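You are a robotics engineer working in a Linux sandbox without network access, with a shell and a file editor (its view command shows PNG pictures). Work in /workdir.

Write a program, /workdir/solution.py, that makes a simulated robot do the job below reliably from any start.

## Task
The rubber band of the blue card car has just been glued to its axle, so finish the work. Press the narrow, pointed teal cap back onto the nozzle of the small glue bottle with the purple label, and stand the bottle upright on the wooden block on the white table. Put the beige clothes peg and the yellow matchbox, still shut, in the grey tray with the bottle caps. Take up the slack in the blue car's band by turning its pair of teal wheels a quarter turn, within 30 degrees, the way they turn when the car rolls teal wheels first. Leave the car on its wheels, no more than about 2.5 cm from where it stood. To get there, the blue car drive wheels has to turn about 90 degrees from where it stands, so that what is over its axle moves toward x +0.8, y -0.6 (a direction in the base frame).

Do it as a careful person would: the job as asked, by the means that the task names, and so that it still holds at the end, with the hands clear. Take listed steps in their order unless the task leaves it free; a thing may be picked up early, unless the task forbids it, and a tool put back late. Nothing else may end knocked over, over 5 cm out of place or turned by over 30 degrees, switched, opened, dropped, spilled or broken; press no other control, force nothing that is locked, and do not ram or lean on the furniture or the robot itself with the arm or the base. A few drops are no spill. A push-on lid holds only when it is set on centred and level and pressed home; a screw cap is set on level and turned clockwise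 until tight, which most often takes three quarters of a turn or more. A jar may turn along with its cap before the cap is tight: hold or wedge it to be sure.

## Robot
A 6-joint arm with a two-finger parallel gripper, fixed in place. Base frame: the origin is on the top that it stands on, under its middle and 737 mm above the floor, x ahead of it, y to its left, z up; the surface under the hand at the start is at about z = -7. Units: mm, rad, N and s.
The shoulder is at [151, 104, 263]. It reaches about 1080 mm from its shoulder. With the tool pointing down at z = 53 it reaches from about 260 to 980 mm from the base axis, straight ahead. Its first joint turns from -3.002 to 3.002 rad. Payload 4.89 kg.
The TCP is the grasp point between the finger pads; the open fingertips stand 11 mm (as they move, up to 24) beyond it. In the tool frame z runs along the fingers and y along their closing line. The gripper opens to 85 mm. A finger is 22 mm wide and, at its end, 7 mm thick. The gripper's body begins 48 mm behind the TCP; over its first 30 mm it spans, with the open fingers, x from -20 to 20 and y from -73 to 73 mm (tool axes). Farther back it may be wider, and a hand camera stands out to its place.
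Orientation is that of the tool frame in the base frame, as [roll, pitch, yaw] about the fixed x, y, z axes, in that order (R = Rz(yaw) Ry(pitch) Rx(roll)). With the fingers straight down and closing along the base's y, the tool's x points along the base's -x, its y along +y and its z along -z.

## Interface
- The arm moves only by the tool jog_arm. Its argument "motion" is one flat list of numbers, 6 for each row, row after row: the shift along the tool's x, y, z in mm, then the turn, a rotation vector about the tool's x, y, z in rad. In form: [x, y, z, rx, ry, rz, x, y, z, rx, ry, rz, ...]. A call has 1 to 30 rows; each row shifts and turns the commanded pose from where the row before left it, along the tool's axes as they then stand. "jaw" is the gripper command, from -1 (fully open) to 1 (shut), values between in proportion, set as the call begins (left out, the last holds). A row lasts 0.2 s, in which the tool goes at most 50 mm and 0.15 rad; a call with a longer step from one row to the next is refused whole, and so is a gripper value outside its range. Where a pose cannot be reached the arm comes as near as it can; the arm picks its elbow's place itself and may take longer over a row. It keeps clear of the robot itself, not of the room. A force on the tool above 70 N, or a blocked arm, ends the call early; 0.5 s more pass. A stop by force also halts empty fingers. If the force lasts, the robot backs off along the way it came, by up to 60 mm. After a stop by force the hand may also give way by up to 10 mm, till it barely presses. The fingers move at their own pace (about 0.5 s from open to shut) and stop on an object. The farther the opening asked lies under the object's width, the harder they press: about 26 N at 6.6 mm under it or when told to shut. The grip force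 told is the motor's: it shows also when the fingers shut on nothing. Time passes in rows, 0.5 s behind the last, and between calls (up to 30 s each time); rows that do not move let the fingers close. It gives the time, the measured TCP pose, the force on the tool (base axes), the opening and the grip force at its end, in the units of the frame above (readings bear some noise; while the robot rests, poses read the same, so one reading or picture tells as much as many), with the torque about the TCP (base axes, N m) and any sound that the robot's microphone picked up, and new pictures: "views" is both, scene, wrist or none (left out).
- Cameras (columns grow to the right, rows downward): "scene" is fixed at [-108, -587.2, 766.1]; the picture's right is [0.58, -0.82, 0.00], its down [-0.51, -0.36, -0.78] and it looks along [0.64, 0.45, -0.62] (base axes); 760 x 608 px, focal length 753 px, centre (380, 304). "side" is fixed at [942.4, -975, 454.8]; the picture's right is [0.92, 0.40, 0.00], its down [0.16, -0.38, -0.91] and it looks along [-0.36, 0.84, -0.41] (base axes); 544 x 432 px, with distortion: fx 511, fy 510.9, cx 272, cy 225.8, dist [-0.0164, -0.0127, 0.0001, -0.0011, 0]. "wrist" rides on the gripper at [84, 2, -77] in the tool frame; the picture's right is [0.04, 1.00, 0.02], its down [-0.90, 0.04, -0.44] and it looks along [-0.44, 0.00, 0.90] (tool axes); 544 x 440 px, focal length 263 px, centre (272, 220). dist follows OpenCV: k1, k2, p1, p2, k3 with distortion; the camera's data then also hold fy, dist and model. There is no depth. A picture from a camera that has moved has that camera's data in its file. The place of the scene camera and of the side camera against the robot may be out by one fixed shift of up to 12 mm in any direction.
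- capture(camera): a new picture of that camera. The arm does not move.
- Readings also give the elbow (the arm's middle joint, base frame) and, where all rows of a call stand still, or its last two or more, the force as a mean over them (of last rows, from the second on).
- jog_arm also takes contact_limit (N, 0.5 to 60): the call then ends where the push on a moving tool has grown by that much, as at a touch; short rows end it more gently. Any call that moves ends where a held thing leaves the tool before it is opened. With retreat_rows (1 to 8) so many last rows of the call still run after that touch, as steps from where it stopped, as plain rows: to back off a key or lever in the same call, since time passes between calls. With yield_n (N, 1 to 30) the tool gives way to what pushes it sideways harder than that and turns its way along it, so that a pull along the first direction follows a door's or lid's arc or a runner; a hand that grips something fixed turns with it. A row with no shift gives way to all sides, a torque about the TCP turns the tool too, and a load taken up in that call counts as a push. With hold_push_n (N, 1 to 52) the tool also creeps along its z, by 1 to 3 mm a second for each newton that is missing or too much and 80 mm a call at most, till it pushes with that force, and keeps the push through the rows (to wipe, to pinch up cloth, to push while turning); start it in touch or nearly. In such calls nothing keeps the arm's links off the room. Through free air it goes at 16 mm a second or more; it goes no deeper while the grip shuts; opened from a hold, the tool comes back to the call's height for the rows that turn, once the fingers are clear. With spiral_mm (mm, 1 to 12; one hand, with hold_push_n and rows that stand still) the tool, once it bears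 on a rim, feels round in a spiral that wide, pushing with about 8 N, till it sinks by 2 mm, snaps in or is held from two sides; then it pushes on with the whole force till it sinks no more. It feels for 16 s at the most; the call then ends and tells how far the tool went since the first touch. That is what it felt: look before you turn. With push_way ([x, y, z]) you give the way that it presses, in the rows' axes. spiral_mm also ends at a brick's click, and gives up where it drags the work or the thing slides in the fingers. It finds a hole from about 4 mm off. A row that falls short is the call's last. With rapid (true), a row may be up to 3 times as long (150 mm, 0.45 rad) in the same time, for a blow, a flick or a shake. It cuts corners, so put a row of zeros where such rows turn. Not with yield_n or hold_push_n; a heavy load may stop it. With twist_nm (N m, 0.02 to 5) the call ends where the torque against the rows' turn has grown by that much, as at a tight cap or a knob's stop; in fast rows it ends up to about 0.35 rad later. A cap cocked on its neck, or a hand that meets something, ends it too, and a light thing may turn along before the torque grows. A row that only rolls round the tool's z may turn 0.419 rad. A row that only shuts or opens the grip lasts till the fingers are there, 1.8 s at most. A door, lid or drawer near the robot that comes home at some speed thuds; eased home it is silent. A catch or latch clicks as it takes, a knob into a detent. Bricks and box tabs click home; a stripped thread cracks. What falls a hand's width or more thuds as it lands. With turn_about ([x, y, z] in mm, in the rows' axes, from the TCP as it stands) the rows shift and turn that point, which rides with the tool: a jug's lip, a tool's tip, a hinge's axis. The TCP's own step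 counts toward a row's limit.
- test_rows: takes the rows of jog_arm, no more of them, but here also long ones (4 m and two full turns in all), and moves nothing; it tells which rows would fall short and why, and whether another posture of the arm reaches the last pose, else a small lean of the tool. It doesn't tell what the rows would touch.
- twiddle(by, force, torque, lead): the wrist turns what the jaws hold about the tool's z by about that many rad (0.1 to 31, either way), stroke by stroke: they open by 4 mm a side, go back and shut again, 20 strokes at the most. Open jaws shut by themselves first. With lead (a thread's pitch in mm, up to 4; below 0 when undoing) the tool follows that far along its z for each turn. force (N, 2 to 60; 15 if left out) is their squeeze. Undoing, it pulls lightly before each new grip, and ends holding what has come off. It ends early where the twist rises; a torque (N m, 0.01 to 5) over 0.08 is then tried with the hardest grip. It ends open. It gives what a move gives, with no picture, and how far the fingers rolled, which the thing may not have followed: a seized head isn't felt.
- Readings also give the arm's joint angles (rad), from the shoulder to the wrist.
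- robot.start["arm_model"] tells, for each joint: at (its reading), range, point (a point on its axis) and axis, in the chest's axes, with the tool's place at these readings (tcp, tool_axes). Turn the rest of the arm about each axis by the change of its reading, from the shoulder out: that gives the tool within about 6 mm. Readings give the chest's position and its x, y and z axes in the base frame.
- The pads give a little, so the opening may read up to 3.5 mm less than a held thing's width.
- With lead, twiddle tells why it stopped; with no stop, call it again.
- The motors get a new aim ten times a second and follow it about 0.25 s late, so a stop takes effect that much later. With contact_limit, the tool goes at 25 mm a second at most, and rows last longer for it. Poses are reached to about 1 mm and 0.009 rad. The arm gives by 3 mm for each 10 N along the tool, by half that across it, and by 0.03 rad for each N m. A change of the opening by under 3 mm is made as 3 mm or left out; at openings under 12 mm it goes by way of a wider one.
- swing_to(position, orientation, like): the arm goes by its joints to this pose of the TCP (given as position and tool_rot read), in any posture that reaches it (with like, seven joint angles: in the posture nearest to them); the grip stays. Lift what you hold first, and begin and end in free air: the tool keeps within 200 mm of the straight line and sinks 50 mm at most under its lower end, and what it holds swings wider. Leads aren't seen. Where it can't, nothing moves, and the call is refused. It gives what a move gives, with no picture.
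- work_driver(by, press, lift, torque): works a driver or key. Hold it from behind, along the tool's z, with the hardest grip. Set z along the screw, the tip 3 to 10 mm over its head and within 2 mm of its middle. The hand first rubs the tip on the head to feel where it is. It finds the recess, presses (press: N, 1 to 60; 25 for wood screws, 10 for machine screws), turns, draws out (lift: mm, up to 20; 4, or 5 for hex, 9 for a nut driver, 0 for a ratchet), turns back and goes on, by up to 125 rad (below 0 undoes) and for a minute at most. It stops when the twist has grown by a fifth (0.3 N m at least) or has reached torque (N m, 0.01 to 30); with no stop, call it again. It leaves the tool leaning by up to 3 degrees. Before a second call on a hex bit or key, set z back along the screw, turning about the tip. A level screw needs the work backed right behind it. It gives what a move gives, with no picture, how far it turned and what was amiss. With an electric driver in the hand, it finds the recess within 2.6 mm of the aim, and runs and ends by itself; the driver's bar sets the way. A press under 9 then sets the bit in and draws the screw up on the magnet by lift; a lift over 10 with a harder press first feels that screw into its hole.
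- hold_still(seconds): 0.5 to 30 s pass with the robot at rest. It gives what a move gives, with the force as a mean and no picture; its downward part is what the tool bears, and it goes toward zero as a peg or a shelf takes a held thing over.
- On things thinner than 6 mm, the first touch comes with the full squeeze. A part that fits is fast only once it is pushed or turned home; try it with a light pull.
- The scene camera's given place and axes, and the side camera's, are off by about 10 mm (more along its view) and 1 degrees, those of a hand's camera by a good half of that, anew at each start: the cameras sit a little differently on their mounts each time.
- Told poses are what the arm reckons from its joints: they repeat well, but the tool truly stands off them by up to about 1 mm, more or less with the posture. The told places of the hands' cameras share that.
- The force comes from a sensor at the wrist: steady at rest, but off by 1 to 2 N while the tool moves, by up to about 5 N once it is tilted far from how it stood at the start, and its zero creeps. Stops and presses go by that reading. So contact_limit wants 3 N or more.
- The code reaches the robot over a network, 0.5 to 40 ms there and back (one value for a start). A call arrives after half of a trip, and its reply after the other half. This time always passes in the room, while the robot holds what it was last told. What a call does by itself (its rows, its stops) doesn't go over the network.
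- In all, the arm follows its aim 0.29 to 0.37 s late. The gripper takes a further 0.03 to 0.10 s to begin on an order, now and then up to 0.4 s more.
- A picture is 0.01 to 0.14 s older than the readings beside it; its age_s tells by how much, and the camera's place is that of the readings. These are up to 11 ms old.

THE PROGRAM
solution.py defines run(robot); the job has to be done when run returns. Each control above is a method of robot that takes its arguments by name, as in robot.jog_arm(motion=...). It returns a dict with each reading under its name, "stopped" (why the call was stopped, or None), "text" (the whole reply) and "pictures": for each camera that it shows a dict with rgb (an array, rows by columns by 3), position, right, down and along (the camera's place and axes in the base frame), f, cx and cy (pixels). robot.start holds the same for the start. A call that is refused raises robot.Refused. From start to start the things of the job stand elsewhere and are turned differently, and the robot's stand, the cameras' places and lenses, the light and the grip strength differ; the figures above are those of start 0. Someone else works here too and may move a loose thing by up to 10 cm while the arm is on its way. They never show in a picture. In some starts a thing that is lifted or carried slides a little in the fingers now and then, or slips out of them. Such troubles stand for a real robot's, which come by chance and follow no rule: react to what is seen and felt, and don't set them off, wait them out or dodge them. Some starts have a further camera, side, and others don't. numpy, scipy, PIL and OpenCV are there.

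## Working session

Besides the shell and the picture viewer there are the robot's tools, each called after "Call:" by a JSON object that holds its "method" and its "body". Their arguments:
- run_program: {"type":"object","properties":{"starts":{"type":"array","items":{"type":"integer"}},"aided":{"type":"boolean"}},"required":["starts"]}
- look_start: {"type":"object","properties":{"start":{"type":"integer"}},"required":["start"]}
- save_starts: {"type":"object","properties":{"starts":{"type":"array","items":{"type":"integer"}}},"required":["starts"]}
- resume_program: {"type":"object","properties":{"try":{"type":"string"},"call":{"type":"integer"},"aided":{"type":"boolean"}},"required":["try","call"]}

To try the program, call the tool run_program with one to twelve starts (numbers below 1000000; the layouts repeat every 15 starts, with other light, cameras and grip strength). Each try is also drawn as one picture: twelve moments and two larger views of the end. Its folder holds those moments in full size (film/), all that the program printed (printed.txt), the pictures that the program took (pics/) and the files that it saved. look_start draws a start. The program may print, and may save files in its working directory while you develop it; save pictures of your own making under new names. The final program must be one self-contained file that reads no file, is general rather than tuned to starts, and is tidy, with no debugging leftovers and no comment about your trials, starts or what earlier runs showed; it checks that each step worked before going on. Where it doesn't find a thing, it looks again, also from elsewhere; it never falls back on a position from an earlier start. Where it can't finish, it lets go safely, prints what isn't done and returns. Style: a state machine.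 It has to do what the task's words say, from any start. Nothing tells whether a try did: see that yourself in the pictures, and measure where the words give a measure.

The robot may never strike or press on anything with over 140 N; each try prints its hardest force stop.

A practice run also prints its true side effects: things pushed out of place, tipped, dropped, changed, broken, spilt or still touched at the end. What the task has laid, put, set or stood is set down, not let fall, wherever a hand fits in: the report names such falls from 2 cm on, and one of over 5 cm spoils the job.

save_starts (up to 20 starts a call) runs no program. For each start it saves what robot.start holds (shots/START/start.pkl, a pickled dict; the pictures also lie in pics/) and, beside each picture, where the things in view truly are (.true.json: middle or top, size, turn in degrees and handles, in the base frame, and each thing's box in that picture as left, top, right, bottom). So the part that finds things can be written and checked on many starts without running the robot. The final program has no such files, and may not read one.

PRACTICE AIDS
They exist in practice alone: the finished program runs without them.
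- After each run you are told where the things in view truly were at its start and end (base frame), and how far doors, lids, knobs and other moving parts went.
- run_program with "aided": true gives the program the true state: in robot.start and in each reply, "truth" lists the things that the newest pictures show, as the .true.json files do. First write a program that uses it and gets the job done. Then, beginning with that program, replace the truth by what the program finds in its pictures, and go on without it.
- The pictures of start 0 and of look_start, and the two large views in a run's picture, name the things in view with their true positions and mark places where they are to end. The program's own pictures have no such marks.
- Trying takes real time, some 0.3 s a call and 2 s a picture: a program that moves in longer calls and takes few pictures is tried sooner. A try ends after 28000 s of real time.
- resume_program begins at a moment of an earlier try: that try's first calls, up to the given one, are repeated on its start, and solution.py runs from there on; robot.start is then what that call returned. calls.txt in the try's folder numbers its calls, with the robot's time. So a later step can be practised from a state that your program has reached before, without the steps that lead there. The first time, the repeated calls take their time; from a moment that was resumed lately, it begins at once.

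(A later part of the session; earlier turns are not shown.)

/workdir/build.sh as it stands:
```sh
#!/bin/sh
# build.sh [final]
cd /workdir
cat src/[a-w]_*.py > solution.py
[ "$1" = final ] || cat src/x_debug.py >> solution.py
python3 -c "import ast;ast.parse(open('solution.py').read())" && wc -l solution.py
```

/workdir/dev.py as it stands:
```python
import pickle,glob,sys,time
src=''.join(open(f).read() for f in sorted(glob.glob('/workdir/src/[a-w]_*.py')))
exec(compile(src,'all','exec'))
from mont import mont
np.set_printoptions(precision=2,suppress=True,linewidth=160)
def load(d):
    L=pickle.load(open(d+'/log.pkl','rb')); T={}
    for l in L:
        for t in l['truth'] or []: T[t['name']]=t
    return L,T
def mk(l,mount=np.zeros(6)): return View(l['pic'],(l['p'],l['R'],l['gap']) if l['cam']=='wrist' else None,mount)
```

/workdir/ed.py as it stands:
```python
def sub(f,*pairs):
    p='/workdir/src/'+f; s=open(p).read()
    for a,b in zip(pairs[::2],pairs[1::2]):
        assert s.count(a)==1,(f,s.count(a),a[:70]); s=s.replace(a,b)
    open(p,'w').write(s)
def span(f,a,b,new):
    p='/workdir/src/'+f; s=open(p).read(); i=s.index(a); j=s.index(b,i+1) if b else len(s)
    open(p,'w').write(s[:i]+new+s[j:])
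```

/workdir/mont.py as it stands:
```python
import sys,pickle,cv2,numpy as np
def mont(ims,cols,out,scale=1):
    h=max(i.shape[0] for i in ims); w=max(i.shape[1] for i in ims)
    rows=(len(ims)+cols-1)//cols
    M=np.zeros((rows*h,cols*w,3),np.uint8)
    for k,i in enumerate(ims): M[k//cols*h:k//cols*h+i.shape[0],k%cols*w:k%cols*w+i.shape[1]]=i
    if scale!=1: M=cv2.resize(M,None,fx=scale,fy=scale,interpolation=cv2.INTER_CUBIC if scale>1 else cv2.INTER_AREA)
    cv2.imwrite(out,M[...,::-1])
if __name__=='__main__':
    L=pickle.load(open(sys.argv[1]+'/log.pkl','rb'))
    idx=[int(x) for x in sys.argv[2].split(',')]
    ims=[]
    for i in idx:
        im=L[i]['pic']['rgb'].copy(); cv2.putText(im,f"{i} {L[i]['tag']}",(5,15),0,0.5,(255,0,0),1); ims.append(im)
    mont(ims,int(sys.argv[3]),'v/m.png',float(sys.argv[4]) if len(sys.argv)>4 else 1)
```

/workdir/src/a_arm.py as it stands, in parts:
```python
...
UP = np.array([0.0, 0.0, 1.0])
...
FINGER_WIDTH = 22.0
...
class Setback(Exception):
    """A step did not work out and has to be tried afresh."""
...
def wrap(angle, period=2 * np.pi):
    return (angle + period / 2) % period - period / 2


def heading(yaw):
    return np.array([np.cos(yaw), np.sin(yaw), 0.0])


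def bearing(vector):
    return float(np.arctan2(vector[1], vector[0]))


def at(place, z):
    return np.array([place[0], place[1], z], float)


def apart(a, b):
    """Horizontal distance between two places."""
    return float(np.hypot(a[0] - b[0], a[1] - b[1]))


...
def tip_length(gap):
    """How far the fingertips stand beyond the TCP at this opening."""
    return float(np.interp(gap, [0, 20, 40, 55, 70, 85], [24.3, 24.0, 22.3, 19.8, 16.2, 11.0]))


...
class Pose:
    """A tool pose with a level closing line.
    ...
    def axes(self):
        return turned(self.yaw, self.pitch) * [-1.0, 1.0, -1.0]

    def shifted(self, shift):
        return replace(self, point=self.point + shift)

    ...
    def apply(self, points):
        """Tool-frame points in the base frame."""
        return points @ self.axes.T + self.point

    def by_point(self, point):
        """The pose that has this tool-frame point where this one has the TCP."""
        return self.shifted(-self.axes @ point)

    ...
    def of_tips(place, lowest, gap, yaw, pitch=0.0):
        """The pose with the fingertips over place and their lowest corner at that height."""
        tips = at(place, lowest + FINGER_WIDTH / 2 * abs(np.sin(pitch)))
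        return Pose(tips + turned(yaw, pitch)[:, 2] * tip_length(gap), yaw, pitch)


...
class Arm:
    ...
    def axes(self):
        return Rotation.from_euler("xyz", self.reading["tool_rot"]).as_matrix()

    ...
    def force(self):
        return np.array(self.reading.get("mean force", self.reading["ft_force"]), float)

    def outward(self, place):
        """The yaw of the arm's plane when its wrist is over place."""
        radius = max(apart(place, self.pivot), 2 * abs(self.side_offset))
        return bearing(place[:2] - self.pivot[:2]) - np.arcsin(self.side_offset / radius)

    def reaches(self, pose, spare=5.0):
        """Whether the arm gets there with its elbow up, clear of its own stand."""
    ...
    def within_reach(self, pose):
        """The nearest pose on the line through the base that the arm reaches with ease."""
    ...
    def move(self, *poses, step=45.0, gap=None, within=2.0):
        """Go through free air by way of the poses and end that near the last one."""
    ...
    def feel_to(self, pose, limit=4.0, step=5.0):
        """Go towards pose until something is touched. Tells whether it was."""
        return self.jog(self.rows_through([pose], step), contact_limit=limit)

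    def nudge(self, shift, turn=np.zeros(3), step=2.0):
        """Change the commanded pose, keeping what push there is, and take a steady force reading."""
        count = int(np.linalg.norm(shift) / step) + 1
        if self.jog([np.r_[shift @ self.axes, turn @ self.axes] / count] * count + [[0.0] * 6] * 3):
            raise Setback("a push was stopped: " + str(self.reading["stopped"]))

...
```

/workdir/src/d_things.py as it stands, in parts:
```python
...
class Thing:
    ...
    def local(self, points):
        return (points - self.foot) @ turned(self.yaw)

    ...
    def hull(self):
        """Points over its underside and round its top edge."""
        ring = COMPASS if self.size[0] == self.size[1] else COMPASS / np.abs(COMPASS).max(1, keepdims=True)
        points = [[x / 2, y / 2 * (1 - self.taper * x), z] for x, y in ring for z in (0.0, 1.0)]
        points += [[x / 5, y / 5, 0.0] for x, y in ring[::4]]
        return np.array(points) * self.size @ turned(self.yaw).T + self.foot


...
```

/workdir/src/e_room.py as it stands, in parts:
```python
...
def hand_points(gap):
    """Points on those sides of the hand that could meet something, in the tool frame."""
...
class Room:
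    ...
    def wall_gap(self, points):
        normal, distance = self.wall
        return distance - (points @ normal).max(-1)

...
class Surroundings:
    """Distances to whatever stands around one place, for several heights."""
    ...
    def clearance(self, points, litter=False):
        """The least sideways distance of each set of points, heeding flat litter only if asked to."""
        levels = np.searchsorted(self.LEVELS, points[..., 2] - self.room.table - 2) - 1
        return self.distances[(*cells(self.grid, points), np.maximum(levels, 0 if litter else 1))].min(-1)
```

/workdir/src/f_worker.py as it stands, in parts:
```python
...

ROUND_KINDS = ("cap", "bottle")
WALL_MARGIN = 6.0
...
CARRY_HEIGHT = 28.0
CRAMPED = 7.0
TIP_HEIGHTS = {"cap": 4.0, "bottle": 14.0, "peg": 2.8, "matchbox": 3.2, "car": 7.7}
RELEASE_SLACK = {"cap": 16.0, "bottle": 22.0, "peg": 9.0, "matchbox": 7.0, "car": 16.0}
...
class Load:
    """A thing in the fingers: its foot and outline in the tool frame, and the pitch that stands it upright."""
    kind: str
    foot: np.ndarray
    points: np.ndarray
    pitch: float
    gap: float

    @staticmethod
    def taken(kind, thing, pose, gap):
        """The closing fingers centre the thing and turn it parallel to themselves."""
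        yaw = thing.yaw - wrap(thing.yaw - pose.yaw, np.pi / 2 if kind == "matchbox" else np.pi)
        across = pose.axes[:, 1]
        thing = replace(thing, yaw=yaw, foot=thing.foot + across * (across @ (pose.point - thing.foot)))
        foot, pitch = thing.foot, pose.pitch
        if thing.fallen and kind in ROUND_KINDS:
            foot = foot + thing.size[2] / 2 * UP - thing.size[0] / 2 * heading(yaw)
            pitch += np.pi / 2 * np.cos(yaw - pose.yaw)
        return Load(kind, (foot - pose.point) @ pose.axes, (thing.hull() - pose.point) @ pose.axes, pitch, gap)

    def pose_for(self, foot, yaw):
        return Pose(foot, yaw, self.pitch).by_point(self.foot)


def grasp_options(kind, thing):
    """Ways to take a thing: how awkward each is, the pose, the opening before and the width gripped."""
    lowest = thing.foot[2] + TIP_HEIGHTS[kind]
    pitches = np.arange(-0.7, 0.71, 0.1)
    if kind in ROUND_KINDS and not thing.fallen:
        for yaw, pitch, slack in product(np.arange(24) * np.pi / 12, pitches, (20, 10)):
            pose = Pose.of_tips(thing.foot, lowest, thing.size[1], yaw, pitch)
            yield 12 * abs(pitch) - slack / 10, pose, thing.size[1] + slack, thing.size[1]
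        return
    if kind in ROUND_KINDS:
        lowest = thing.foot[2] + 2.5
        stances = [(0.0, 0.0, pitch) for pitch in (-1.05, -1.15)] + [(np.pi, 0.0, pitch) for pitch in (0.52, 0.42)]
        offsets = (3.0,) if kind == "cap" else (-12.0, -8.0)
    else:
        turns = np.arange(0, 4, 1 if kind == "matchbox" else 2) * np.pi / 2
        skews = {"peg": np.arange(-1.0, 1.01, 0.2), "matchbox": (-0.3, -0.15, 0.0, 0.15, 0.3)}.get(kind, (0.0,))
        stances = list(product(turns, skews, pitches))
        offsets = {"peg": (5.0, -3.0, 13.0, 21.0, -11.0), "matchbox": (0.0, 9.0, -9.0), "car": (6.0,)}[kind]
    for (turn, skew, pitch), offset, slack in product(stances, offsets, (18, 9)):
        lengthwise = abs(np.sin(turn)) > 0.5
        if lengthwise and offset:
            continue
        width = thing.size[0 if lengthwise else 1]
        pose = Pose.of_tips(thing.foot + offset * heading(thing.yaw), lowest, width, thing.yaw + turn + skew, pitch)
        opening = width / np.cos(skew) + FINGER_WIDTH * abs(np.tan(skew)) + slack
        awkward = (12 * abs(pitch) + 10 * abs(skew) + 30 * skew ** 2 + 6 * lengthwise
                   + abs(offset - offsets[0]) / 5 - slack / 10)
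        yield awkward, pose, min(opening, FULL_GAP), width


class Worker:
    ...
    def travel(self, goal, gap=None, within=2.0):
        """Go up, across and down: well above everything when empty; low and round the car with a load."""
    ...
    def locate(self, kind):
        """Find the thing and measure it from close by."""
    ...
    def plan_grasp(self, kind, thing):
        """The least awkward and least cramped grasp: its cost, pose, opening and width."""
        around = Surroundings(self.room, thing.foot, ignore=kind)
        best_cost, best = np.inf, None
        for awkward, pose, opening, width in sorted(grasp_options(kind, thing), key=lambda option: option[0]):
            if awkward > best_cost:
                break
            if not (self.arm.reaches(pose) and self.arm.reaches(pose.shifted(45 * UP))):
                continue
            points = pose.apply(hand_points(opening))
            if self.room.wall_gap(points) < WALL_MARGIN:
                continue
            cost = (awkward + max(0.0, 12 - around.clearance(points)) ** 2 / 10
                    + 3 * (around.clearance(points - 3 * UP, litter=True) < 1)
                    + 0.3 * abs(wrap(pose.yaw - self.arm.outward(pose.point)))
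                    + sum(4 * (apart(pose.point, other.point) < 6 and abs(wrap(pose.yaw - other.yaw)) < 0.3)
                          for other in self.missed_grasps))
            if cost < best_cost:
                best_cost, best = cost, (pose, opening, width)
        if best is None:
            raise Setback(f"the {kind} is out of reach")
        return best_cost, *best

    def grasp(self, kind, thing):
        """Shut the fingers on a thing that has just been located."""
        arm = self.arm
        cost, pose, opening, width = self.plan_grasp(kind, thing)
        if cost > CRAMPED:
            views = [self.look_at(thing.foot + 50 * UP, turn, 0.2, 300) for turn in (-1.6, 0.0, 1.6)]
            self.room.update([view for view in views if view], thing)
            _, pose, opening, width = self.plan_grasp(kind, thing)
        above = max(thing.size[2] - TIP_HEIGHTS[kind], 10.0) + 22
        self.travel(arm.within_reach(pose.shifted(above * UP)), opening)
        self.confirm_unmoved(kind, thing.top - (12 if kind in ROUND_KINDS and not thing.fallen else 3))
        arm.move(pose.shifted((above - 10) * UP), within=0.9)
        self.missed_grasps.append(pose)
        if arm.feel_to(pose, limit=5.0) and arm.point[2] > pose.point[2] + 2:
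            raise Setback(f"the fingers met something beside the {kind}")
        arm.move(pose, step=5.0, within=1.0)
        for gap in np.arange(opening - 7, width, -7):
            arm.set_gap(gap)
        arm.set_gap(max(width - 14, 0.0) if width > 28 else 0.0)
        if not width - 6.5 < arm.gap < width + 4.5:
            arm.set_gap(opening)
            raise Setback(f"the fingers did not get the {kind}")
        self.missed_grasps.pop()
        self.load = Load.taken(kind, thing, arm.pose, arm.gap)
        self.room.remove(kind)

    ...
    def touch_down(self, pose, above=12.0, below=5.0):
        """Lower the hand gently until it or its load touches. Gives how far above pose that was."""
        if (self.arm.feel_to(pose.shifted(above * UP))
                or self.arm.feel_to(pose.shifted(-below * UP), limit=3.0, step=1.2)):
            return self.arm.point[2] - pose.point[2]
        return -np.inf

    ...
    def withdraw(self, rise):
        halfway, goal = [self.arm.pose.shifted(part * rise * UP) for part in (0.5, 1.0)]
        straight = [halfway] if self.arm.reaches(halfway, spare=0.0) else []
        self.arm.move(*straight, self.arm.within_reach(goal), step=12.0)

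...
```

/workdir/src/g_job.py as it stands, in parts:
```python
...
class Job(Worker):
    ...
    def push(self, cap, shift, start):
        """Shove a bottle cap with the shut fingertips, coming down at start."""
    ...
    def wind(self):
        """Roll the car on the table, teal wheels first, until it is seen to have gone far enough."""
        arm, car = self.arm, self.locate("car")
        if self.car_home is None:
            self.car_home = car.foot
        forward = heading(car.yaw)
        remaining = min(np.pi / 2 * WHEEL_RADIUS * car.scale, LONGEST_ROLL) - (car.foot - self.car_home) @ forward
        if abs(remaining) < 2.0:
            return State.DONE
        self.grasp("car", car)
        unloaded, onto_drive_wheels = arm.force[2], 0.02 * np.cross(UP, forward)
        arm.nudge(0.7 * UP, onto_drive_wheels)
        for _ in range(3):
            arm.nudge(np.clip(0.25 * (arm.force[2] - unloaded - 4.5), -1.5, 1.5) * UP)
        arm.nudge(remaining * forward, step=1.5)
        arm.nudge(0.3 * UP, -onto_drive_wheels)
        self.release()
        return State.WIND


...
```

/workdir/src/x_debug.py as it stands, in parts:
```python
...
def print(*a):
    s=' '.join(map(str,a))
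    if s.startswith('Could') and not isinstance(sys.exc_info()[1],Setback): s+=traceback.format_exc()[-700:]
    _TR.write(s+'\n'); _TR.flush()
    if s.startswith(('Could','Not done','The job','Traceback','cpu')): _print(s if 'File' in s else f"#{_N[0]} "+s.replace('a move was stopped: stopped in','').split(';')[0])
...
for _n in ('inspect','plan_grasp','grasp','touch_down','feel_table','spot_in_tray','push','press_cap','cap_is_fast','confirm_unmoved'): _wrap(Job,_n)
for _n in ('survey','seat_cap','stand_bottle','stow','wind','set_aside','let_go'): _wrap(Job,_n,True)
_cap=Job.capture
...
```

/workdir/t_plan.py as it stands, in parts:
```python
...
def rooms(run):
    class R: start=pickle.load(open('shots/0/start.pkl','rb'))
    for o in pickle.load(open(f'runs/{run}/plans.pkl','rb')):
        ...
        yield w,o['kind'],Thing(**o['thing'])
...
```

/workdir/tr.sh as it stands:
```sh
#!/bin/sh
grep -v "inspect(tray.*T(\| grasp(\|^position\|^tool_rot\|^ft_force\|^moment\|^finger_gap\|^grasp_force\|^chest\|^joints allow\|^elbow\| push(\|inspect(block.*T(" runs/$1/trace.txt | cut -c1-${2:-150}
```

```bash
cd /workdir && python3 mont.py runs/017_start213 34,35,36 3; cat > /tmp/p.py <<'EOF'
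import sys; sys.path.insert(0,'/workdir')
from t_plan import *
w,k,t=[x for x in rooms('017_start213') if x[1]=='peg'][0]
around=Surroundings(w.room,t.foot,ignore=k); n=0
for awk,pose,op,wd in sorted(grasp_options('peg',t),key=lambda o:o[0]):
    if w.arm.reaches(pose) and w.arm.reaches(pose.shifted(45*UP)) and pose.pitch>0:
        pts=pose.apply(hand_points(op)); tip=pose.apply(np.array([0,0,24.]))
        print(round(awk,1),'off',round(t.local(tip)[0]),'skew',round(wrap(pose.yaw-t.yaw,np.pi),2),'p',round(pose.pitch,2),round(op),round(around.clearance(pts),1)); n+=1
        if n>25: break
EOF
python3 /tmp/p.py
```

```text
33.8 off 5 skew 0.8 p 0.7 63 -7.3
34.7 off 5 skew 0.8 p 0.7 54 -9.7
35.4 off -3 skew 0.8 p 0.7 63 -8.7
35.4 off 13 skew 0.8 p 0.7 63 -9.9
36.3 off -3 skew 0.8 p 0.7 54 -8.7
36.3 off 13 skew 0.8 p 0.7 54 -8.5
37.0 off 21 skew 0.8 p 0.7 63 -6.5
37.0 off -11 skew 0.8 p 0.7 63 -14.5
37.9 off 21 skew 0.8 p 0.7 54 -7.3
37.9 off -11 skew 0.8 p 0.7 54 -9.7
45.4 off 5 skew 1.0 p 0.6 81 -9.1
46.3 off 5 skew 1.0 p 0.6 72 -7.9
47.0 off -3 skew 1.0 p 0.6 81 -12.5
47.0 off 13 skew 1.0 p 0.6 81 -3.1
47.9 off -3 skew 1.0 p 0.6 72 -8.9
47.9 off 13 skew 1.0 p 0.6 72 -7.5
48.6 off 21 skew 1.0 p 0.6 81 -2.7
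48.6 off -11 skew 1.0 p 0.6 81 -16.7
49.5 off 21 skew 1.0 p 0.6 72 -2.5
49.5 off -11 skew 1.0 p 0.6 72 -15.5
```

View /workdir/v/m.png

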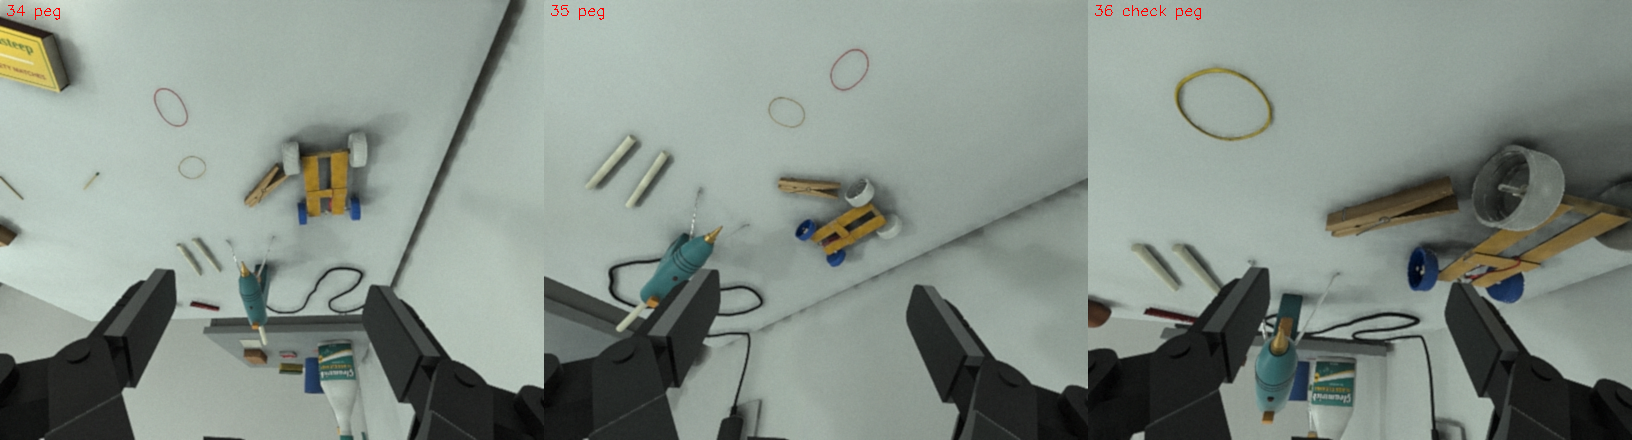

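```bash
cd /workdir && cat > /tmp/e.py <<'EOF'
import sys; sys.path.insert(0,'/workdir')
from ed import *
sub('f_worker.py',
'''    pitches = np.arange(-0.7, 0.71, 0.1)
''','''    pitches = PITCHES
''' if False else '',
'''product(np.arange(24) * np.pi / 12, pitches, (20, 10))''','''product(np.arange(24) * np.pi / 12, PITCHES, (20, 10))''',
'''product(turns, skews, pitches)''','''product(turns, skews, PITCHES)''',
'''np.arange(-1.0, 1.01, 0.2)''','''np.arange(-0.8, 0.81, 0.2)''',
'''        if lengthwise and offset:
            continue
''','''        if lengthwise and offset or abs(offset * skew) > 8:
            continue
''',
'''CRAMPED = 7.0
''','''PITCHES = np.arange(-1.0, 0.71, 0.1)
# Costs of a grasp from which it is worth looking round first, or shifting the thing.
CRAMPED, UNWIELDY = 7.0, 30.0
''',
'''        best_cost, best = np.inf, None
''','''        best_cost, best = np.inf, None
''',
'''        if best is None:
            raise Setback(f"the {kind} is out of reach")
        return best_cost, *best
''','''        return best_cost, best

    def swing_round(self, peg):
        """Reach behind one end of the peg with the shut fingertips and draw that end along."""
        arm, around = self.arm, Surroundings(self.room, peg.foot, ignore="peg")
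        options = []
        for end, side, swing, pitch in product((-0.3, 0.3), (-1, 1), (-0.3, 0.0, 0.3), PITCHES):
            yaw = peg.yaw + side * np.pi / 2 + swing
            away = heading(yaw) * np.copysign(1, pitch)
            place = peg.foot + end * peg.size[0] * heading(peg.yaw) + (peg.size[1] / 2 + 21) * away
            start = Pose.of_tips(place, peg.foot[2] + TIP_HEIGHTS["peg"], 0.0, yaw, pitch)
            points = np.vstack([start.apply(hand_points(0.0)) - drawn * away for drawn in range(0, 70, 16)])
            if arm.reaches(start) and arm.reaches(start.shifted(30 * UP)) and self.room.wall_gap(points) > WALL_MARGIN:
                options.append((min(around.clearance(points), 12) - 8 * abs(pitch) - 3 * abs(swing), start, away))
        if options:
            _, start, away = max(options, key=lambda option: option[0])
            self.travel(start.shifted(30 * UP), gap=0.0)
            if not arm.feel_to(start):
                arm.feel_to(start.shifted(-64 * away), limit=6.0)
            self.withdraw(30.0)
''',
'''its cost, pose, opening and width."""''','''its cost, and its pose, opening and width."""''',
'''        cost, pose, opening, width = self.plan_grasp(kind, thing)
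''','''        cost, plan = self.plan_grasp(kind, thing)
''',
'''            _, pose, opening, width = self.plan_grasp(kind, thing)
''','''            cost, plan = self.plan_grasp(kind, thing)
        if cost > UNWIELDY and kind == "peg":
            self.swing_round(thing)
            thing = self.locate(kind)
            _, plan = self.plan_grasp(kind, thing)
        if plan is None:
            raise Setback(f"the {kind} is out of reach")
        pose, opening, width = plan
''')
sub('x_debug.py',"'wind','set_aside'","'wind','swing_round','set_aside'")
EOF
python3 /tmp/e.py && ./build.sh && cat > /tmp/p.py <<'EOF'
import sys; sys.path.insert(0,'/workdir')
from t_plan import *
for s in (213,210):
    w,k,t=[x for x in rooms(f'017_start{s}') if x[1]=='peg'][0]
    print(w.plan_grasp(k,t))
    def tr(p,gap): print(p, t.local(p.apply(np.array([0,0,24.]))), Surroundings(w.room,t.foot,'peg').clearance(p.shifted(-30*UP).apply(hand_points(0)))); raise Setback
    w.travel=tr
    try: w.swing_round(t)
    except Setback: pass
EOF
python3 /tmp/p.py
```

```text
1717 solution.py
(np.float64(74.15884400873591), (Pose(point=array([995.94, 406.19,  25.21]), yaw=np.float64(6.154900626058146), pitch=np.float64(0.6999999999999997)), np.float64(62.69896038030113), np.float64(15.360231598009438)))
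(np.float64(12.76652392861553), (Pose(point=array([ 942.01, -372.  ,   22.05]), yaw=np.float64(6.882029637619164), pitch=np.float64(0.2999999999999998)), np.float64(32.50591277709182), np.float64(14.505912777091817)))
Pose(point=array([ 941.32, -397.97,   52.25]), yaw=np.float64(5.311233310824267), pitch=np.float64(0.2999999999999998)) [19.33 28.16 36.34] 2.3
```

```bash
cd /workdir && cat > /tmp/p.py <<'EOF'
import sys; sys.path.insert(0,'/workdir')
from t_plan import *
w,k,t=[x for x in rooms(f'017_start213') if x[1]=='peg'][0]
a=w.arm; print(a.pivot,a.stretch,a.wrist_link,a.side_offset,a.hand_length,a.roll_range, apart(t.foot,a.pivot),np.degrees(a.outward(t.foot)))
for p in np.arange(0,1.01,0.1):
    best=0
    for r in range(900,1250,2):
        pl=heading(bearing(t.foot))*r
        pose=Pose.of_tips(pl,0,0,a.outward(pl),p)
        x,y,z=pose.axes.T; wrist=pose.point-a.hand_length*z; plane=a.outward(wrist); link=np.cross(z,heading(plane+np.pi/2)); link/=np.linalg.norm(link); span=wrist-a.wrist_link*link-a.pivot
        if np.hypot(span@heading(plane),span[2])<a.stretch-5: best=(r,a.reaches(pose),round(span[2]+a.pivot[2]))
    print(round(p,1),best)
EOF
python3 /tmp/p.py
```

```text
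[ 60.    0.  263.1] 817.0207257540786 100.13036502480155 133.99972 242.05372 3.05433 1032.4504514185676 15.832521991029505
0.0 (976, np.True_, 266)
0.1 (1002, np.True_, 256)
0.2 (1026, np.True_, 243)
0.3 (1050, np.True_, 228)
0.4 (1070, np.True_, 211)
0.5 (1088, np.True_, 191)
0.6 (1102, np.True_, 170)
0.7 (1114, np.False_, 146)
0.8 (1124, np.False_, 122)
0.9 (1128, np.False_, 96)
1.0 (1130, np.False_, 69)
```

```bash
cd /workdir && cat > /tmp/e.py <<'EOF'
import sys; sys.path.insert(0,'/workdir')
from ed import *
span('f_worker.py','    def swing_round(','    def grasp(self','''    def draw_closer(self, kind, thing):
        """Bear lightly on a flat thing with the shut fingertips and slide it to a freer, nearer place."""
        arm, around, outward = self.arm, Surroundings(self.room, thing.foot, ignore=kind), self.arm.outward(thing.foot)

        def ease(swing):
            points = np.vstack([thing.hull() - drawn * heading(outward + swing) for drawn in (25, 40, 55, 70)])
            return min(around.clearance(points), 30) + min(around.clearance(points, litter=True), 8) - 8 * swing ** 2

        shift = -70 * heading(outward + max(np.arange(-1.2, 1.21, 0.2), key=ease))
        for pitch in sorted(PITCHES, key=abs):
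            pose = Pose.of_tips(thing.foot + FINGER_WIDTH / 2 * np.tanh(10 * pitch) * np.cos(pitch) * heading(outward),
                                thing.top, 0.0, outward, pitch)
            points = pose.apply(hand_points(0.0))
            if arm.reaches(pose) and self.room.wall_gap(points) > WALL_MARGIN and around.clearance(points) > 0:
                self.travel(pose.shifted(25 * UP), gap=0.0, within=1.0)
                if np.isfinite(self.touch_down(pose, above=6.0)):
                    arm.bear_down(3.0)
                    arm.nudge(shift, step=3.0)
                self.withdraw(30.0)
                return

''')
sub('f_worker.py','''        if cost > UNWIELDY and kind == "peg":
            self.swing_round(thing)
''','''        if cost > UNWIELDY and kind in FLAT_KINDS:
            self.draw_closer(kind, thing)
''','''ROUND_KINDS = ("cap", "bottle")''','''ROUND_KINDS, FLAT_KINDS = ("cap", "bottle"), ("peg", "matchbox")''',
'np.arange(-1.0, 0.71, 0.1)','np.arange(-7, 8) / 10')
sub('a_arm.py','''    @staticmethod
    def jaw(gap):''','''    def bear_down(self, push):
        """From a bare touch, settle to a light downward push."""
        wanted = self.force[2] + push
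        for _ in range(3):
            self.nudge(np.clip(0.25 * (self.force[2] - wanted), -1.5, 1.5) * UP)

    @staticmethod
    def jaw(gap):''')
sub('g_job.py','''        unloaded, onto_drive_wheels = arm.force[2], 0.02 * np.cross(UP, forward)
        arm.nudge(0.7 * UP, onto_drive_wheels)
        for _ in range(3):
            arm.nudge(np.clip(0.25 * (arm.force[2] - unloaded - 4.5), -1.5, 1.5) * UP)
''','''        onto_drive_wheels = 0.02 * np.cross(UP, forward)
        arm.nudge(0.7 * UP, onto_drive_wheels)
        arm.bear_down(4.0)
''')
sub('x_debug.py',"'swing_round'","'draw_closer'")
EOF
python3 /tmp/e.py && ./build.sh && cat > /tmp/p.py <<'EOF'
import sys; sys.path.insert(0,'/workdir')
from t_plan import *
for s in (213,210):
    w,k,t=[x for x in rooms(f'017_start{s}') if x[1]=='peg'][0]
    def tr(p,**k): print(p, t.local(p.apply(np.array([11,0,24.]))), Surroundings(w.room,t.foot,'peg').clearance(p.shifted(-25*UP).apply(hand_points(0)))); raise Setback
    w.travel=tr
    try: w.draw_closer(k,t)
    except Setback: pass
EOF
python3 /tmp/p.py; for s in 210 212 213 215 216 218 219 221; do tail -12 runs/017_start$s/jogs.txt | awk '{print $5}' | head -7 | sed 's/.*,//' | tr '\n' ' '; echo; done
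```

```text
1724 solution.py
Pose(point=array([ 950.19, -372.52,   53.53]), yaw=np.float64(-0.5356345642517415), pitch=np.float64(0.2)) [ 0.19 -0.41 34.84] 9.5
1.45] 1.25] 3.54] 4.66] 6.08] 5.96] 4.31] 
0.37] 1.11] 2.26] 4.7] 4.73] 4.7] 4.42] 
1.37] 1.69] 3.6] 3.77] 5.94] 5.04] 2.6] 
0.5] -0.03] 2.09] 4.76] 4.75] 6.03] 5.29] 
0.66] 3.42] 5.36] 5.84] 5.78] 6.14] 0.92] 
1.01] 1.54] 3.08] 5.31] 5.42] 5.82] 5.97] 
0.57] 1.22] 2.55] 4.21] 4.15] 4.76] 3.4] 
-0.58] 1.54] 3.73] 3.8] 3.81] 3.81] -0.57] 
```

```bash
cd /workdir && cat > /tmp/p.py <<'EOF'
import sys; sys.path.insert(0,'/workdir')
from t_plan import *
w,k,t=[x for x in rooms(f'017_start213') if x[1]=='peg'][0]
a=w.arm; ar=Surroundings(w.room,t.foot,'peg'); o=a.outward(t.foot)
for off in (-15,0,15):
  for sw in (-0.2,0,0.2):
    for p in (0.5,0.6,0.65,0.7):
        pose=Pose(at(t.foot+off*heading(t.yaw),t.top),o+sw,p).by_point(np.array([11,0,24.3]))
        if a.reaches(pose): print(off,sw,p,ar.clearance(pose.apply(hand_points(0.))))
EOF
python3 /tmp/p.py
```

```text
-15 -0.2 0.6 -8.0907
-15 -0.2 0.65 -4.8938
-15 -0.2 0.7 -3.0969
-15 0 0.6 -2.5
-15 0 0.65 -2.5
-15 0 0.7 -1.5
-15 0.2 0.6 0.5
-15 0.2 0.65 2.5
-15 0.2 0.7 2.6969
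0 -0.2 0.6 1.5
0 -0.2 0.65 1.5
0 -0.2 0.7 1.5
0 0 0.6 -0.5
0 0 0.65 0.5
0 0 0.7 -1.5
0 0.2 0.6 -0.5
0 0.2 0.65 -0.5
0 0.2 0.7 2.3
15 -0.2 0.65 -2.5
15 -0.2 0.7 -1.5
15 0 0.6 2.6969
15 0 0.65 3.5
15 0 0.7 3.0969
15 0.2 0.6 9.5
15 0.2 0.65 11.5
15 0.2 0.7 13.5
```

```bash
cd /workdir && cat > /tmp/e.py <<'EOF'
import sys; sys.path.insert(0,'/workdir')
from ed import *
span('f_worker.py','    def draw_closer(','    def grasp(self','''    def draw_closer(self, kind, thing):
        """Bear lightly on a flat thing with the shut fingertips and slide it to a freer, nearer place."""
        arm, around, outward = self.arm, Surroundings(self.room, thing.foot, ignore=kind), self.arm.outward(thing.foot)

        def ease(swing):
            points = np.vstack([thing.hull() - drawn * heading(outward + swing) for drawn in (25, 40, 55, 70)])
            return min(around.clearance(points), 30) + min(around.clearance(points, litter=True), 8) - 8 * swing ** 2

        options = []
        for offset, swing, pitch in product((-14, 0, 14), np.arange(-4, 5) / 5, PITCHES[PITCHES >= 0]):
            lowest_edge = np.array([FINGER_WIDTH / 2 * np.sign(pitch), 0.0, tip_length(0.0)])
            place = at(thing.foot + offset * heading(thing.yaw), thing.top)
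            pose = Pose(place, outward + swing, pitch).by_point(lowest_edge)
            points = pose.apply(hand_points(0.0))
            if arm.reaches(pose) and self.room.wall_gap(points) > WALL_MARGIN:
                options.append((min(around.clearance(points), 12) - 10 * pitch - abs(swing) - abs(offset) / 7, pose))
        if options:
            pose = max(options, key=lambda option: option[0])[1]
            self.travel(arm.within_reach(pose.shifted(25 * UP)), gap=0.0)
            arm.move(pose.shifted(15 * UP), within=1.0)
            unloaded = arm.force[2]
            if np.isfinite(self.touch_down(pose, above=6.0)):
                arm.bear_down(unloaded + 3.0)
                arm.nudge(-70 * heading(outward + max(np.arange(-6, 7) / 5, key=ease)), step=3.0)
            self.withdraw(30.0)

''')
span('a_arm.py','    def bear_down','    @staticmethod\n    def jaw','''    def bear_down(self, force):
        """From a bare touch, settle to about that upward force reading."""
        for _ in range(3):
            self.nudge(np.clip(0.25 * (self.force[2] - force), -1.5, 1.5) * UP)

''')
sub('g_job.py','''        onto_drive_wheels = 0.02 * np.cross(UP, forward)
''','''        unloaded, onto_drive_wheels = arm.force[2], 0.02 * np.cross(UP, forward)
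''','arm.bear_down(4.0)','arm.bear_down(unloaded + 4.5)')
EOF
python3 /tmp/e.py && ./build.sh
```

```text
1728 solution.py
```

Call:
{"method": "run_program", "body": {"starts": [228,243,225,240]}}

```text
start 228: the program ran to its end; ended at 546 s after 280 calls; force stops 0; side effects: none; picture: runs/020_start228/film.png
truly, at the start (base frame, mm): instant glue bottle middle [591.0, -150.0, 33.0], turned 2.0 degrees; wooden block top top [961.0, -50.0, 21.0], turned 0.0 degrees; beige clothes peg middle [1012.0, 411.0, 2.0], turned -53.0 degrees; cap tray middle [277.0, 581.0, 8.0], turned -16.0 degrees; matchbox middle [820.0, 264.0, 5.0], turned 58.0 degrees; blue car drive wheels middle [692.0, 201.0, 13.0], turned to -0.0 degrees (shut 0.0, open 360.0); instant glue cap middle [657.0, -18.0, 13.0], turned -10.0 degrees; rubber band car middle [648.0, 203.0, 15.0], turned -6.0 degrees; blue car front wheels middle [604.0, 205.0, 13.0], turned to -0.0 degrees (shut 0.0, open 360.0); rubber band middle [671.0, 206.0, 15.0]
truly, at the end (base frame, mm): instant glue bottle middle [961.0, -50.0, 57.0], turned 11.0 degrees; wooden block top top [961.0, -50.0, 21.0], turned 0.0 degrees; beige clothes peg middle [238.0, 598.0, 7.0], turned -24.0 degrees; cap tray middle [277.0, 581.0, 8.0], turned -16.0 degrees; matchbox middle [310.0, 571.0, 9.0], turned 111.0 degrees; blue car drive wheels middle [713.0, 199.0, 13.0], turned to 78.9 degrees (shut 0.0, open 360.0); rubber band car middle [669.0, 201.0, 15.0], turned -6.0 degrees; rubber band middle [692.0, 204.0, 15.0]; blue car front wheels middle [625.0, 203.0, 13.0], turned to -0.6 degrees (shut 0.0, open 360.0); matchstick middle [846.0, 130.0, -2.0], turned 66.0 degrees; matchstick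 end middle [855.0, 150.0, -2.0], turned 66.0 degrees; pierced orange bottle cap middle [508.0, 380.0, 3.0], turned -5.0 degrees; wheel and axle middle [426.0, 330.0, 32.0], turned -6.0 degrees; rubber band middle [895.0, 353.0, -2.0]; matchstick middle [946.0, 206.0, -2.0], turned -67.0 degrees; matchstick middle [925.0, 89.0, -2.0], turned -21.0 degrees
truly, parts that move: blue car drive wheels turns from 0 (shut) to 360 (open) degrees: -0 at the start, -1.5 to 80.1 on the way, 78.9 at the end; blue car front wheels turns from 0 (shut) to 360 (open) degrees: -0 at the start, -1 to -0 on the way, -0.6 at the end; matchbox tray slides from 0 (shut) to 47 (open) mm: 0 at the start, 0 to 0 on the way, 0 at the end; yellow car front wheels turns from 0 (shut) to 360 (open) degrees: -0 at the start, -0 to -0 on the way, -0 at the end; jaw of the beige clothes peg turns from 0 (shut) to 20 (open) degrees: -0 at the start, -0 to 2.2 on the way, -0 at the end; yellow car drive wheels turns from 0 (shut) to 360 (open) degrees: -0 at the start, -0 to -0 on the way, -0 at the end; glue gun trigger slides from 0 (shut) to 12 (open) mm: -0 at the start, -0 to -0 on the way, -0 at the end; glue gun switch slides from 0 (shut) to 14 (open) mm: 0 at the start, 0 to 0 on the way, 0 at the end
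#91 Could not stand the bottle on the block:  row 8: the held thing left the tool
#280 The job is done.
#280 cpu 75 pics 69

start 243: the program ran to its end; ended at 523 s after 259 calls; force stops 0; side effects: none; picture: runs/020_start243/film.png
truly, at the start (base frame, mm): instant glue bottle middle [591.0, -150.0, 33.0], turned 2.0 degrees; wooden block top top [961.0, -50.0, 21.0], turned 0.0 degrees; beige clothes peg middle [1012.0, 411.0, 2.0], turned -53.0 degrees; cap tray middle [277.0, 581.0, 8.0], turned -16.0 degrees; matchbox middle [820.0, 264.0, 5.0], turned 58.0 degrees; blue car drive wheels middle [692.0, 201.0, 13.0], turned to -0.0 degrees (shut 0.0, open 360.0); instant glue cap middle [657.0, -18.0, 13.0], turned -10.0 degrees; rubber band car middle [648.0, 203.0, 15.0], turned -6.0 degrees; blue car front wheels middle [604.0, 205.0, 13.0], turned to -0.0 degrees (shut 0.0, open 360.0); rubber band middle [671.0, 206.0, 15.0]
truly, at the end (base frame, mm): instant glue bottle middle [961.0, -49.0, 57.0], turned 20.0 degrees; wooden block top top [961.0, -50.0, 21.0], turned 0.0 degrees; beige clothes peg middle [246.0, 587.0, 7.0], turned 149.0 degrees; cap tray middle [277.0, 581.0, 8.0], turned -16.0 degrees; matchbox middle [317.0, 581.0, 9.0], turned 6.0 degrees; blue car drive wheels middle [713.0, 199.0, 13.0], turned to 80.2 degrees (shut 0.0, open 360.0); rubber band car middle [669.0, 201.0, 15.0], turned -6.0 degrees; rubber band middle [692.0, 204.0, 15.0]; blue car front wheels middle [625.0, 203.0, 13.0], turned to 0.2 degrees (shut 0.0, open 360.0); matchstick middle [846.0, 130.0, -2.0], turned 66.0 degrees; matchstick end middle [855.0, 150.0, -2.0], turned 66.0 degrees; pierced orange bottle cap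 middle [508.0, 380.0, 3.0], turned -5.0 degrees; rubber band middle [895.0, 353.0, -2.0]; wheel and axle middle [426.0, 330.0, 32.0], turned -6.0 degrees; matchstick middle [946.0, 206.0, -2.0], turned -67.0 degrees; matchstick middle [925.0, 89.0, -2.0], turned -21.0 degrees
truly, parts that move: blue car drive wheels turns from 0 (shut) to 360 (open) degrees: -0 at the start, -1 to 80.8 on the way, 80.2 at the end; blue car front wheels turns from 0 (shut) to 360 (open) degrees: -0 at the start, -0.3 to 0.8 on the way, 0.2 at the end; matchbox tray slides from 0 (shut) to 47 (open) mm: 0 at the start, 0 to 0 on the way, 0 at the end; yellow car front wheels turns from 0 (shut) to 360 (open) degrees: -0 at the start, -0 to -0 on the way, -0 at the end; jaw of the beige clothes peg turns from 0 (shut) to 20 (open) degrees: -0 at the start, -0 to -0 on the way, -0 at the end; yellow car drive wheels turns from 0 (shut) to 360 (open) degrees: -0 at the start, -0 to -0 on the way, -0 at the end; glue gun trigger slides from 0 (shut) to 12 (open) mm: -0 at the start, -0 to -0 on the way, -0 at the end; glue gun switch slides from 0 (shut) to 14 (open) mm: 0 at the start, 0 to 0 on the way, 0 at the end
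#259 The job is done.
#259 cpu 75 pics 64

start 225: the program ran to its end; ended at 754 s after 357 calls; force stops 1, the hardest at 85 N; side effects: none; picture: runs/020_start225/film.png
truly, at the start (base frame, mm): instant glue bottle middle [531.0, -457.0, 26.0], turned 66.0 degrees; wooden block top top [600.0, -426.0, 15.0], turned -34.0 degrees; beige clothes peg middle [948.0, -373.0, -2.0], turned -146.0 degrees; cap tray middle [427.0, 400.0, 3.0], turned 137.0 degrees; matchbox middle [696.0, -196.0, 1.0], turned -161.0 degrees; blue car drive wheels middle [524.0, -103.0, 7.0], turned to -0.0 degrees (shut 0.0, open 360.0); instant glue cap middle [387.0, -262.0, 7.0], turned -79.0 degrees; wooden block middle [600.0, -426.0, 4.0], turned -40.0 degrees
truly, at the end (base frame, mm): instant glue bottle middle [600.0, -426.0, 47.0], turned 121.0 degrees; wooden block top top [600.0, -426.0, 15.0], turned -34.0 degrees; beige clothes peg middle [625.0, 293.0, -2.0], turned -114.0 degrees; cap tray middle [426.0, 400.0, 3.0], turned 137.0 degrees; matchbox middle [447.0, 376.0, 4.0], turned -95.0 degrees; blue car drive wheels middle [542.0, -116.0, 7.0], turned to 92.2 degrees (shut 0.0, open 360.0); rubber band car middle [510.0, -93.0, 10.0], turned -40.0 degrees; rubber band middle [528.0, -102.0, 10.0]; blue car front wheels middle [478.0, -69.0, 8.0], turned to 1.8 degrees (shut 0.0, open 360.0); pierced orange bottle cap middle [467.0, 122.0, -1.0], turned -87.0 degrees; matchstick middle [553.0, -302.0, -6.0], turned -59.0 degrees; matchstick middle [664.0, -267.0, -6.0], turned -66.0 degrees; rubber band middle [752.0, -91.0, -6.0]; wheel and axle middle [390.0, 127.0, 25.0], turned -40.0 degrees; pierced green bottle cap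 middle [519.0, 168.0, -1.0], turned -56.0 degrees; matchstick middle [695.0, -274.0, -6.0], turned -25.0 degrees
truly, parts that move: blue car drive wheels turns from 0 (shut) to 360 (open) degrees: -0 at the start, -1.2 to 92.2 on the way, 92.2 at the end; blue car front wheels turns from 0 (shut) to 360 (open) degrees: -0 at the start, -0.1 to 1.8 on the way, 1.8 at the end; matchbox tray slides from 0 (shut) to 42 (open) mm: 0 at the start, 0 to 0 on the way, 0 at the end; jaw of the beige clothes peg turns from 0 (shut) to 20 (open) degrees: -0 at the start, -0 to 2.3 on the way, -0 at the end; glue gun switch slides from 0 (shut) to 12 (open) mm: 0 at the start, 0 to 0 on the way, 0 at the end; glue gun trigger slides from 0 (shut) to 11 (open) mm: -0 at the start, -0 to -0 on the way, -0 at the end; jaw of the red clothes peg turns from 0 (shut) to 20 (open) degrees: -0 at the start, -0 to -0 on the way, -0 at the end; yellow car drive wheels turns from 0 (shut) to 360 (open) degrees: -0 at the start, -0 to -0 on the way, -0 at the end
#170 Could not put the peg in the tray:  row 5: the held thing left the tool
#216 Could not put the peg in the tray:  row 8: the held thing left the tool
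#258 Could not put the peg in the tray:  row 11: the force on the tool passed its limit at 85 N (the readings are from after the stop)
#302 Could not put the peg in the tray:  row 28: the held thing left the tool
#357 Not done: put the peg in the tray
#357 cpu 99 pics 101

start 240: the program ran to its end; ended at 526 s after 259 calls; force stops 0; side effects: none; picture: runs/020_start240/film.png
truly, at the start (base frame, mm): instant glue bottle middle [530.0, -457.0, 26.0], turned 66.0 degrees; wooden block top top [600.0, -426.0, 15.0], turned -34.0 degrees; beige clothes peg middle [948.0, -374.0, -2.0], turned -146.0 degrees; cap tray middle [427.0, 400.0, 3.0], turned 137.0 degrees; matchbox middle [696.0, -196.0, 1.0], turned -161.0 degrees; blue car drive wheels middle [524.0, -103.0, 7.0], turned to -0.0 degrees (shut 0.0, open 360.0); instant glue cap middle [386.0, -262.0, 7.0], turned -79.0 degrees
truly, at the end (base frame, mm): instant glue bottle middle [630.0, -398.0, 47.0], turned -163.0 degrees; wooden block top top [632.0, -399.0, 15.0], turned -37.0 degrees; beige clothes peg middle [407.0, 422.0, 2.0], turned -141.0 degrees; cap tray middle [427.0, 400.0, 3.0], turned 137.0 degrees; matchbox middle [444.0, 376.0, 4.0], turned -140.0 degrees; blue car drive wheels middle [541.0, -117.0, 7.0], turned to 89.0 degrees (shut 0.0, open 360.0); rubber band car middle [508.0, -93.0, 10.0], turned -40.0 degrees; rubber band middle [527.0, -102.0, 10.0]; blue car front wheels middle [477.0, -70.0, 8.0], turned to -2.6 degrees (shut 0.0, open 360.0); matchstick middle [553.0, -302.0, -6.0], turned -59.0 degrees; pierced orange bottle cap middle [467.0, 122.0, -1.0], turned -87.0 degrees; matchstick middle [663.0, -267.0, -6.0], turned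 -66.0 degrees; rubber band middle [752.0, -91.0, -6.0]; matchstick middle [695.0, -274.0, -6.0], turned -25.0 degrees; wheel and axle middle [390.0, 127.0, 25.0], turned -40.0 degrees; pierced green bottle cap middle [519.0, 167.0, -1.0], turned -56.0 degrees
truly, parts that move: blue car drive wheels turns from 0 (shut) to 360 (open) degrees: -0 at the start, -2.7 to 89.2 on the way, 89 at the end; blue car front wheels turns from 0 (shut) to 360 (open) degrees: -0 at the start, -2.6 to -0 on the way, -2.6 at the end; matchbox tray slides from 0 (shut) to 42 (open) mm: 0 at the start, 0 to 0 on the way, 0 at the end; yellow car front wheels turns from 0 (shut) to 360 (open) degrees: -0 at the start, -0 to -0 on the way, -0 at the end; jaw of the beige clothes peg turns from 0 (shut) to 20 (open) degrees: -0 at the start, -0 to -0 on the way, -0 at the end; glue gun switch slides from 0 (shut) to 12 (open) mm: 0 at the start, 0 to 0 on the way, 0 at the end; jaw of the red clothes peg turns from 0 (shut) to 20 (open) degrees: -0 at the start, -0 to -0 on the way, -0 at the end; glue gun trigger slides from 0 (shut) to 11 (open) mm: -0 at the start, -0 to -0 on the way, -0 at the end
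#89 Could not stand the bottle on the block: the bottle slipped out of the fingers
#166 Could not put the peg in the tray: the peg has moved
#259 The job is done.
#259 cpu 71 pics 67
```

```bash
cd /workdir && ./tr.sh 020_start225 160 | grep -v "^joint angles\|^mean force\|^stopped\|spot_in_tray(L(match" | sed -n 16,62p
```

```text
  [208|30] inspect(bottle, [ 599.4 -425.7   14. ]) -> T([ 598.8 -425.3   14.5] y0 s0.941 m0.79 w20.7)
[208 #104] stow(peg)
  [289|36] inspect(peg, [ 942.1 -363.3   -7.5]) -> T([ 944.9 -369.9   -7.5] y-146 s0.935 m0.84 w14.2)
  [289|36] plan_grasp -> (6.77, (P([ 941.5 -372.2   21.6] y34 p0.30), 32.21, 14.21))
  [300 #151] set_aside()
    [308|37] touch_down(P([ 792.7 -368.4   21.2] y34 p0.30)) -> 3.74 at [ 792.4 -368.8   24.9] F[0.7 0.7 0. ] g14.8 
  [317|39] inspect(peg, [ 795.2 -366.9   -3.8]) -> T([ 798.1 -367.6   -7.5] y-144 s0.944 m0.76 w14.3)
  [317|39] plan_grasp -> (-1.42, (P([ 794.  -370.5   19.3] y36 p0.00), 32.34, 14.34))
  [330|40] spot_in_tray(L(peg g14.8)) -> ([402.6 423.7  -3.5], 0.70, 2.30)
MOVE P([399.  420.6  49.2] y40 p0.00) P([ 790.3 -279.8   50.6] y36 p-0.00) t: 335.9
Could not put the peg in the tray: a move was stopped: stopped in row 5: the held thing left the tool; the commanded pose is now the measured one
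[336 #170] let_go()
[339 #172] stow(peg)
  [366|44] inspect(peg, [ 790.3 -279.6   -7.5]) -> T([ 905.1 -245.7   -7.4] y-175 s0.940 m1.10 w14.3)
  [372|46] inspect(peg, [ 905.1 -245.7   -7.4]) -> T([ 904.5 -245.9   -7.5] y-176 s0.955 m1.11 w14.5)
  [372|46] plan_grasp -> (32.59, (P([ 881.2 -247.3   20.4] y-7 p0.10), 28.26, 14.51))
  [385|49] plan_grasp -> (30.94, (P([ 917.8 -244.4   20.4] y16 p-0.10), 28.26, 14.51))
  [385 #190] draw_closer(peg, T([ 904.5 -245.9   -7.5] y-176 s0.955 m1.11 w14.5))
    [394|49] touch_down(P([ 924.3 -243.9   28.1] y9 p0.20)) -> -0.58 at [ 924.5 -243.8   27.5] F[ 0.1 -0.1  0.8] g0.0 
  [412|51] inspect(peg, [ 904.5 -245.9   -7.5]) -> T([ 841.7 -216.2   -7.6] y-177 s0.954 m0.85 w14.5)
  [419|53] inspect(peg, [ 841.7 -216.2   -7.6]) -> T([ 841.3 -216.2   -7.5] y-176 s0.943 m0.83 w14.3)
  [419|53] plan_grasp -> (-1.62, (P([ 836.3 -216.5   19.4] y4 p0.00), 32.33, 14.33))
  [430|54] spot_in_tray(L(peg g14.8)) -> ([403.1 424.   -3.5], 0.70, 3.10)
MOVE P([399.9 421.3  49.2] y40 p-0.00) P([ 800.  -130.8   48. ] y3 p0.00) t: 436.0
Could not put the peg in the tray: a move was stopped: stopped in row 8: the held thing left the tool; the commanded pose is now the measured one
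[436 #216] let_go()
[440 #218] stow(peg)
  [465|58] inspect(peg, [ 800.  -130.9   -7.5]) -> T([ 882.  -191.6   -7.6] y-174 s0.927 m0.94 w14.1)
  [472|60] inspect(peg, [ 882.  -191.6   -7.6]) -> None
  [483|64] inspect(peg, [ 881.9 -191.5   -7.5]) -> None
  [499|66] inspect(peg, [-254.2  608.6   -7.5]) -> None
  [505|68] inspect(peg, [-26.6 267.9  -7.5]) -> None
  [513|70] inspect(peg, [  6.4 863.6  -7.5]) -> None
MOVE P([-144.3  886.2  158.1] y23 p0.50) P([-126.3  868.2  158.5] y37 p0.49) t: 539.8
stops so far: 1, the hardest at 85 N
Could not put the peg in the tray: a move was stopped: stopped in row 11: the force on the tool passed its limit at 85 N (the readings are from after the stop);
[540 #258] let_go()
[543 #261] stow(peg)
  [569|77] inspect(peg, [ 942.1 -363.3   -7.5]) -> None
  [580|79] inspect(peg, [ 161.9 -300.2   -7.5]) -> None
  [592|81] inspect(peg, [1070.1 -279.3   -7.5]) -> None
  [607|83] inspect(peg, [120.8 606.2  -7.5]) -> None
  [621|85] inspect(peg, [923.9 -75.1  -7.5]) -> T([ 882.2 -191.6   -7.5] y-175 s0.946 m1.10 w14.4)
  [628|87] inspect(peg, [ 882.2 -191.6   -7.5]) -> T([ 882.2 -191.5   -7.5] y-175 s0.945 m0.83 w14.4)
  [628|87] plan_grasp -> (-1.65, (P([ 877.2 -191.9   19.4] y5 p0.00), 32.36, 14.36))
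  [638|88] spot_in_tray(L(peg g14.8)) -> ([402.8 423.4  -3.5], 0.70, 2.30)
MOVE P([398.4 419.7  49.4] y40 p-0.00) P([538.6 306.6  55.4] y24 p-0.00) t: 648.2
```

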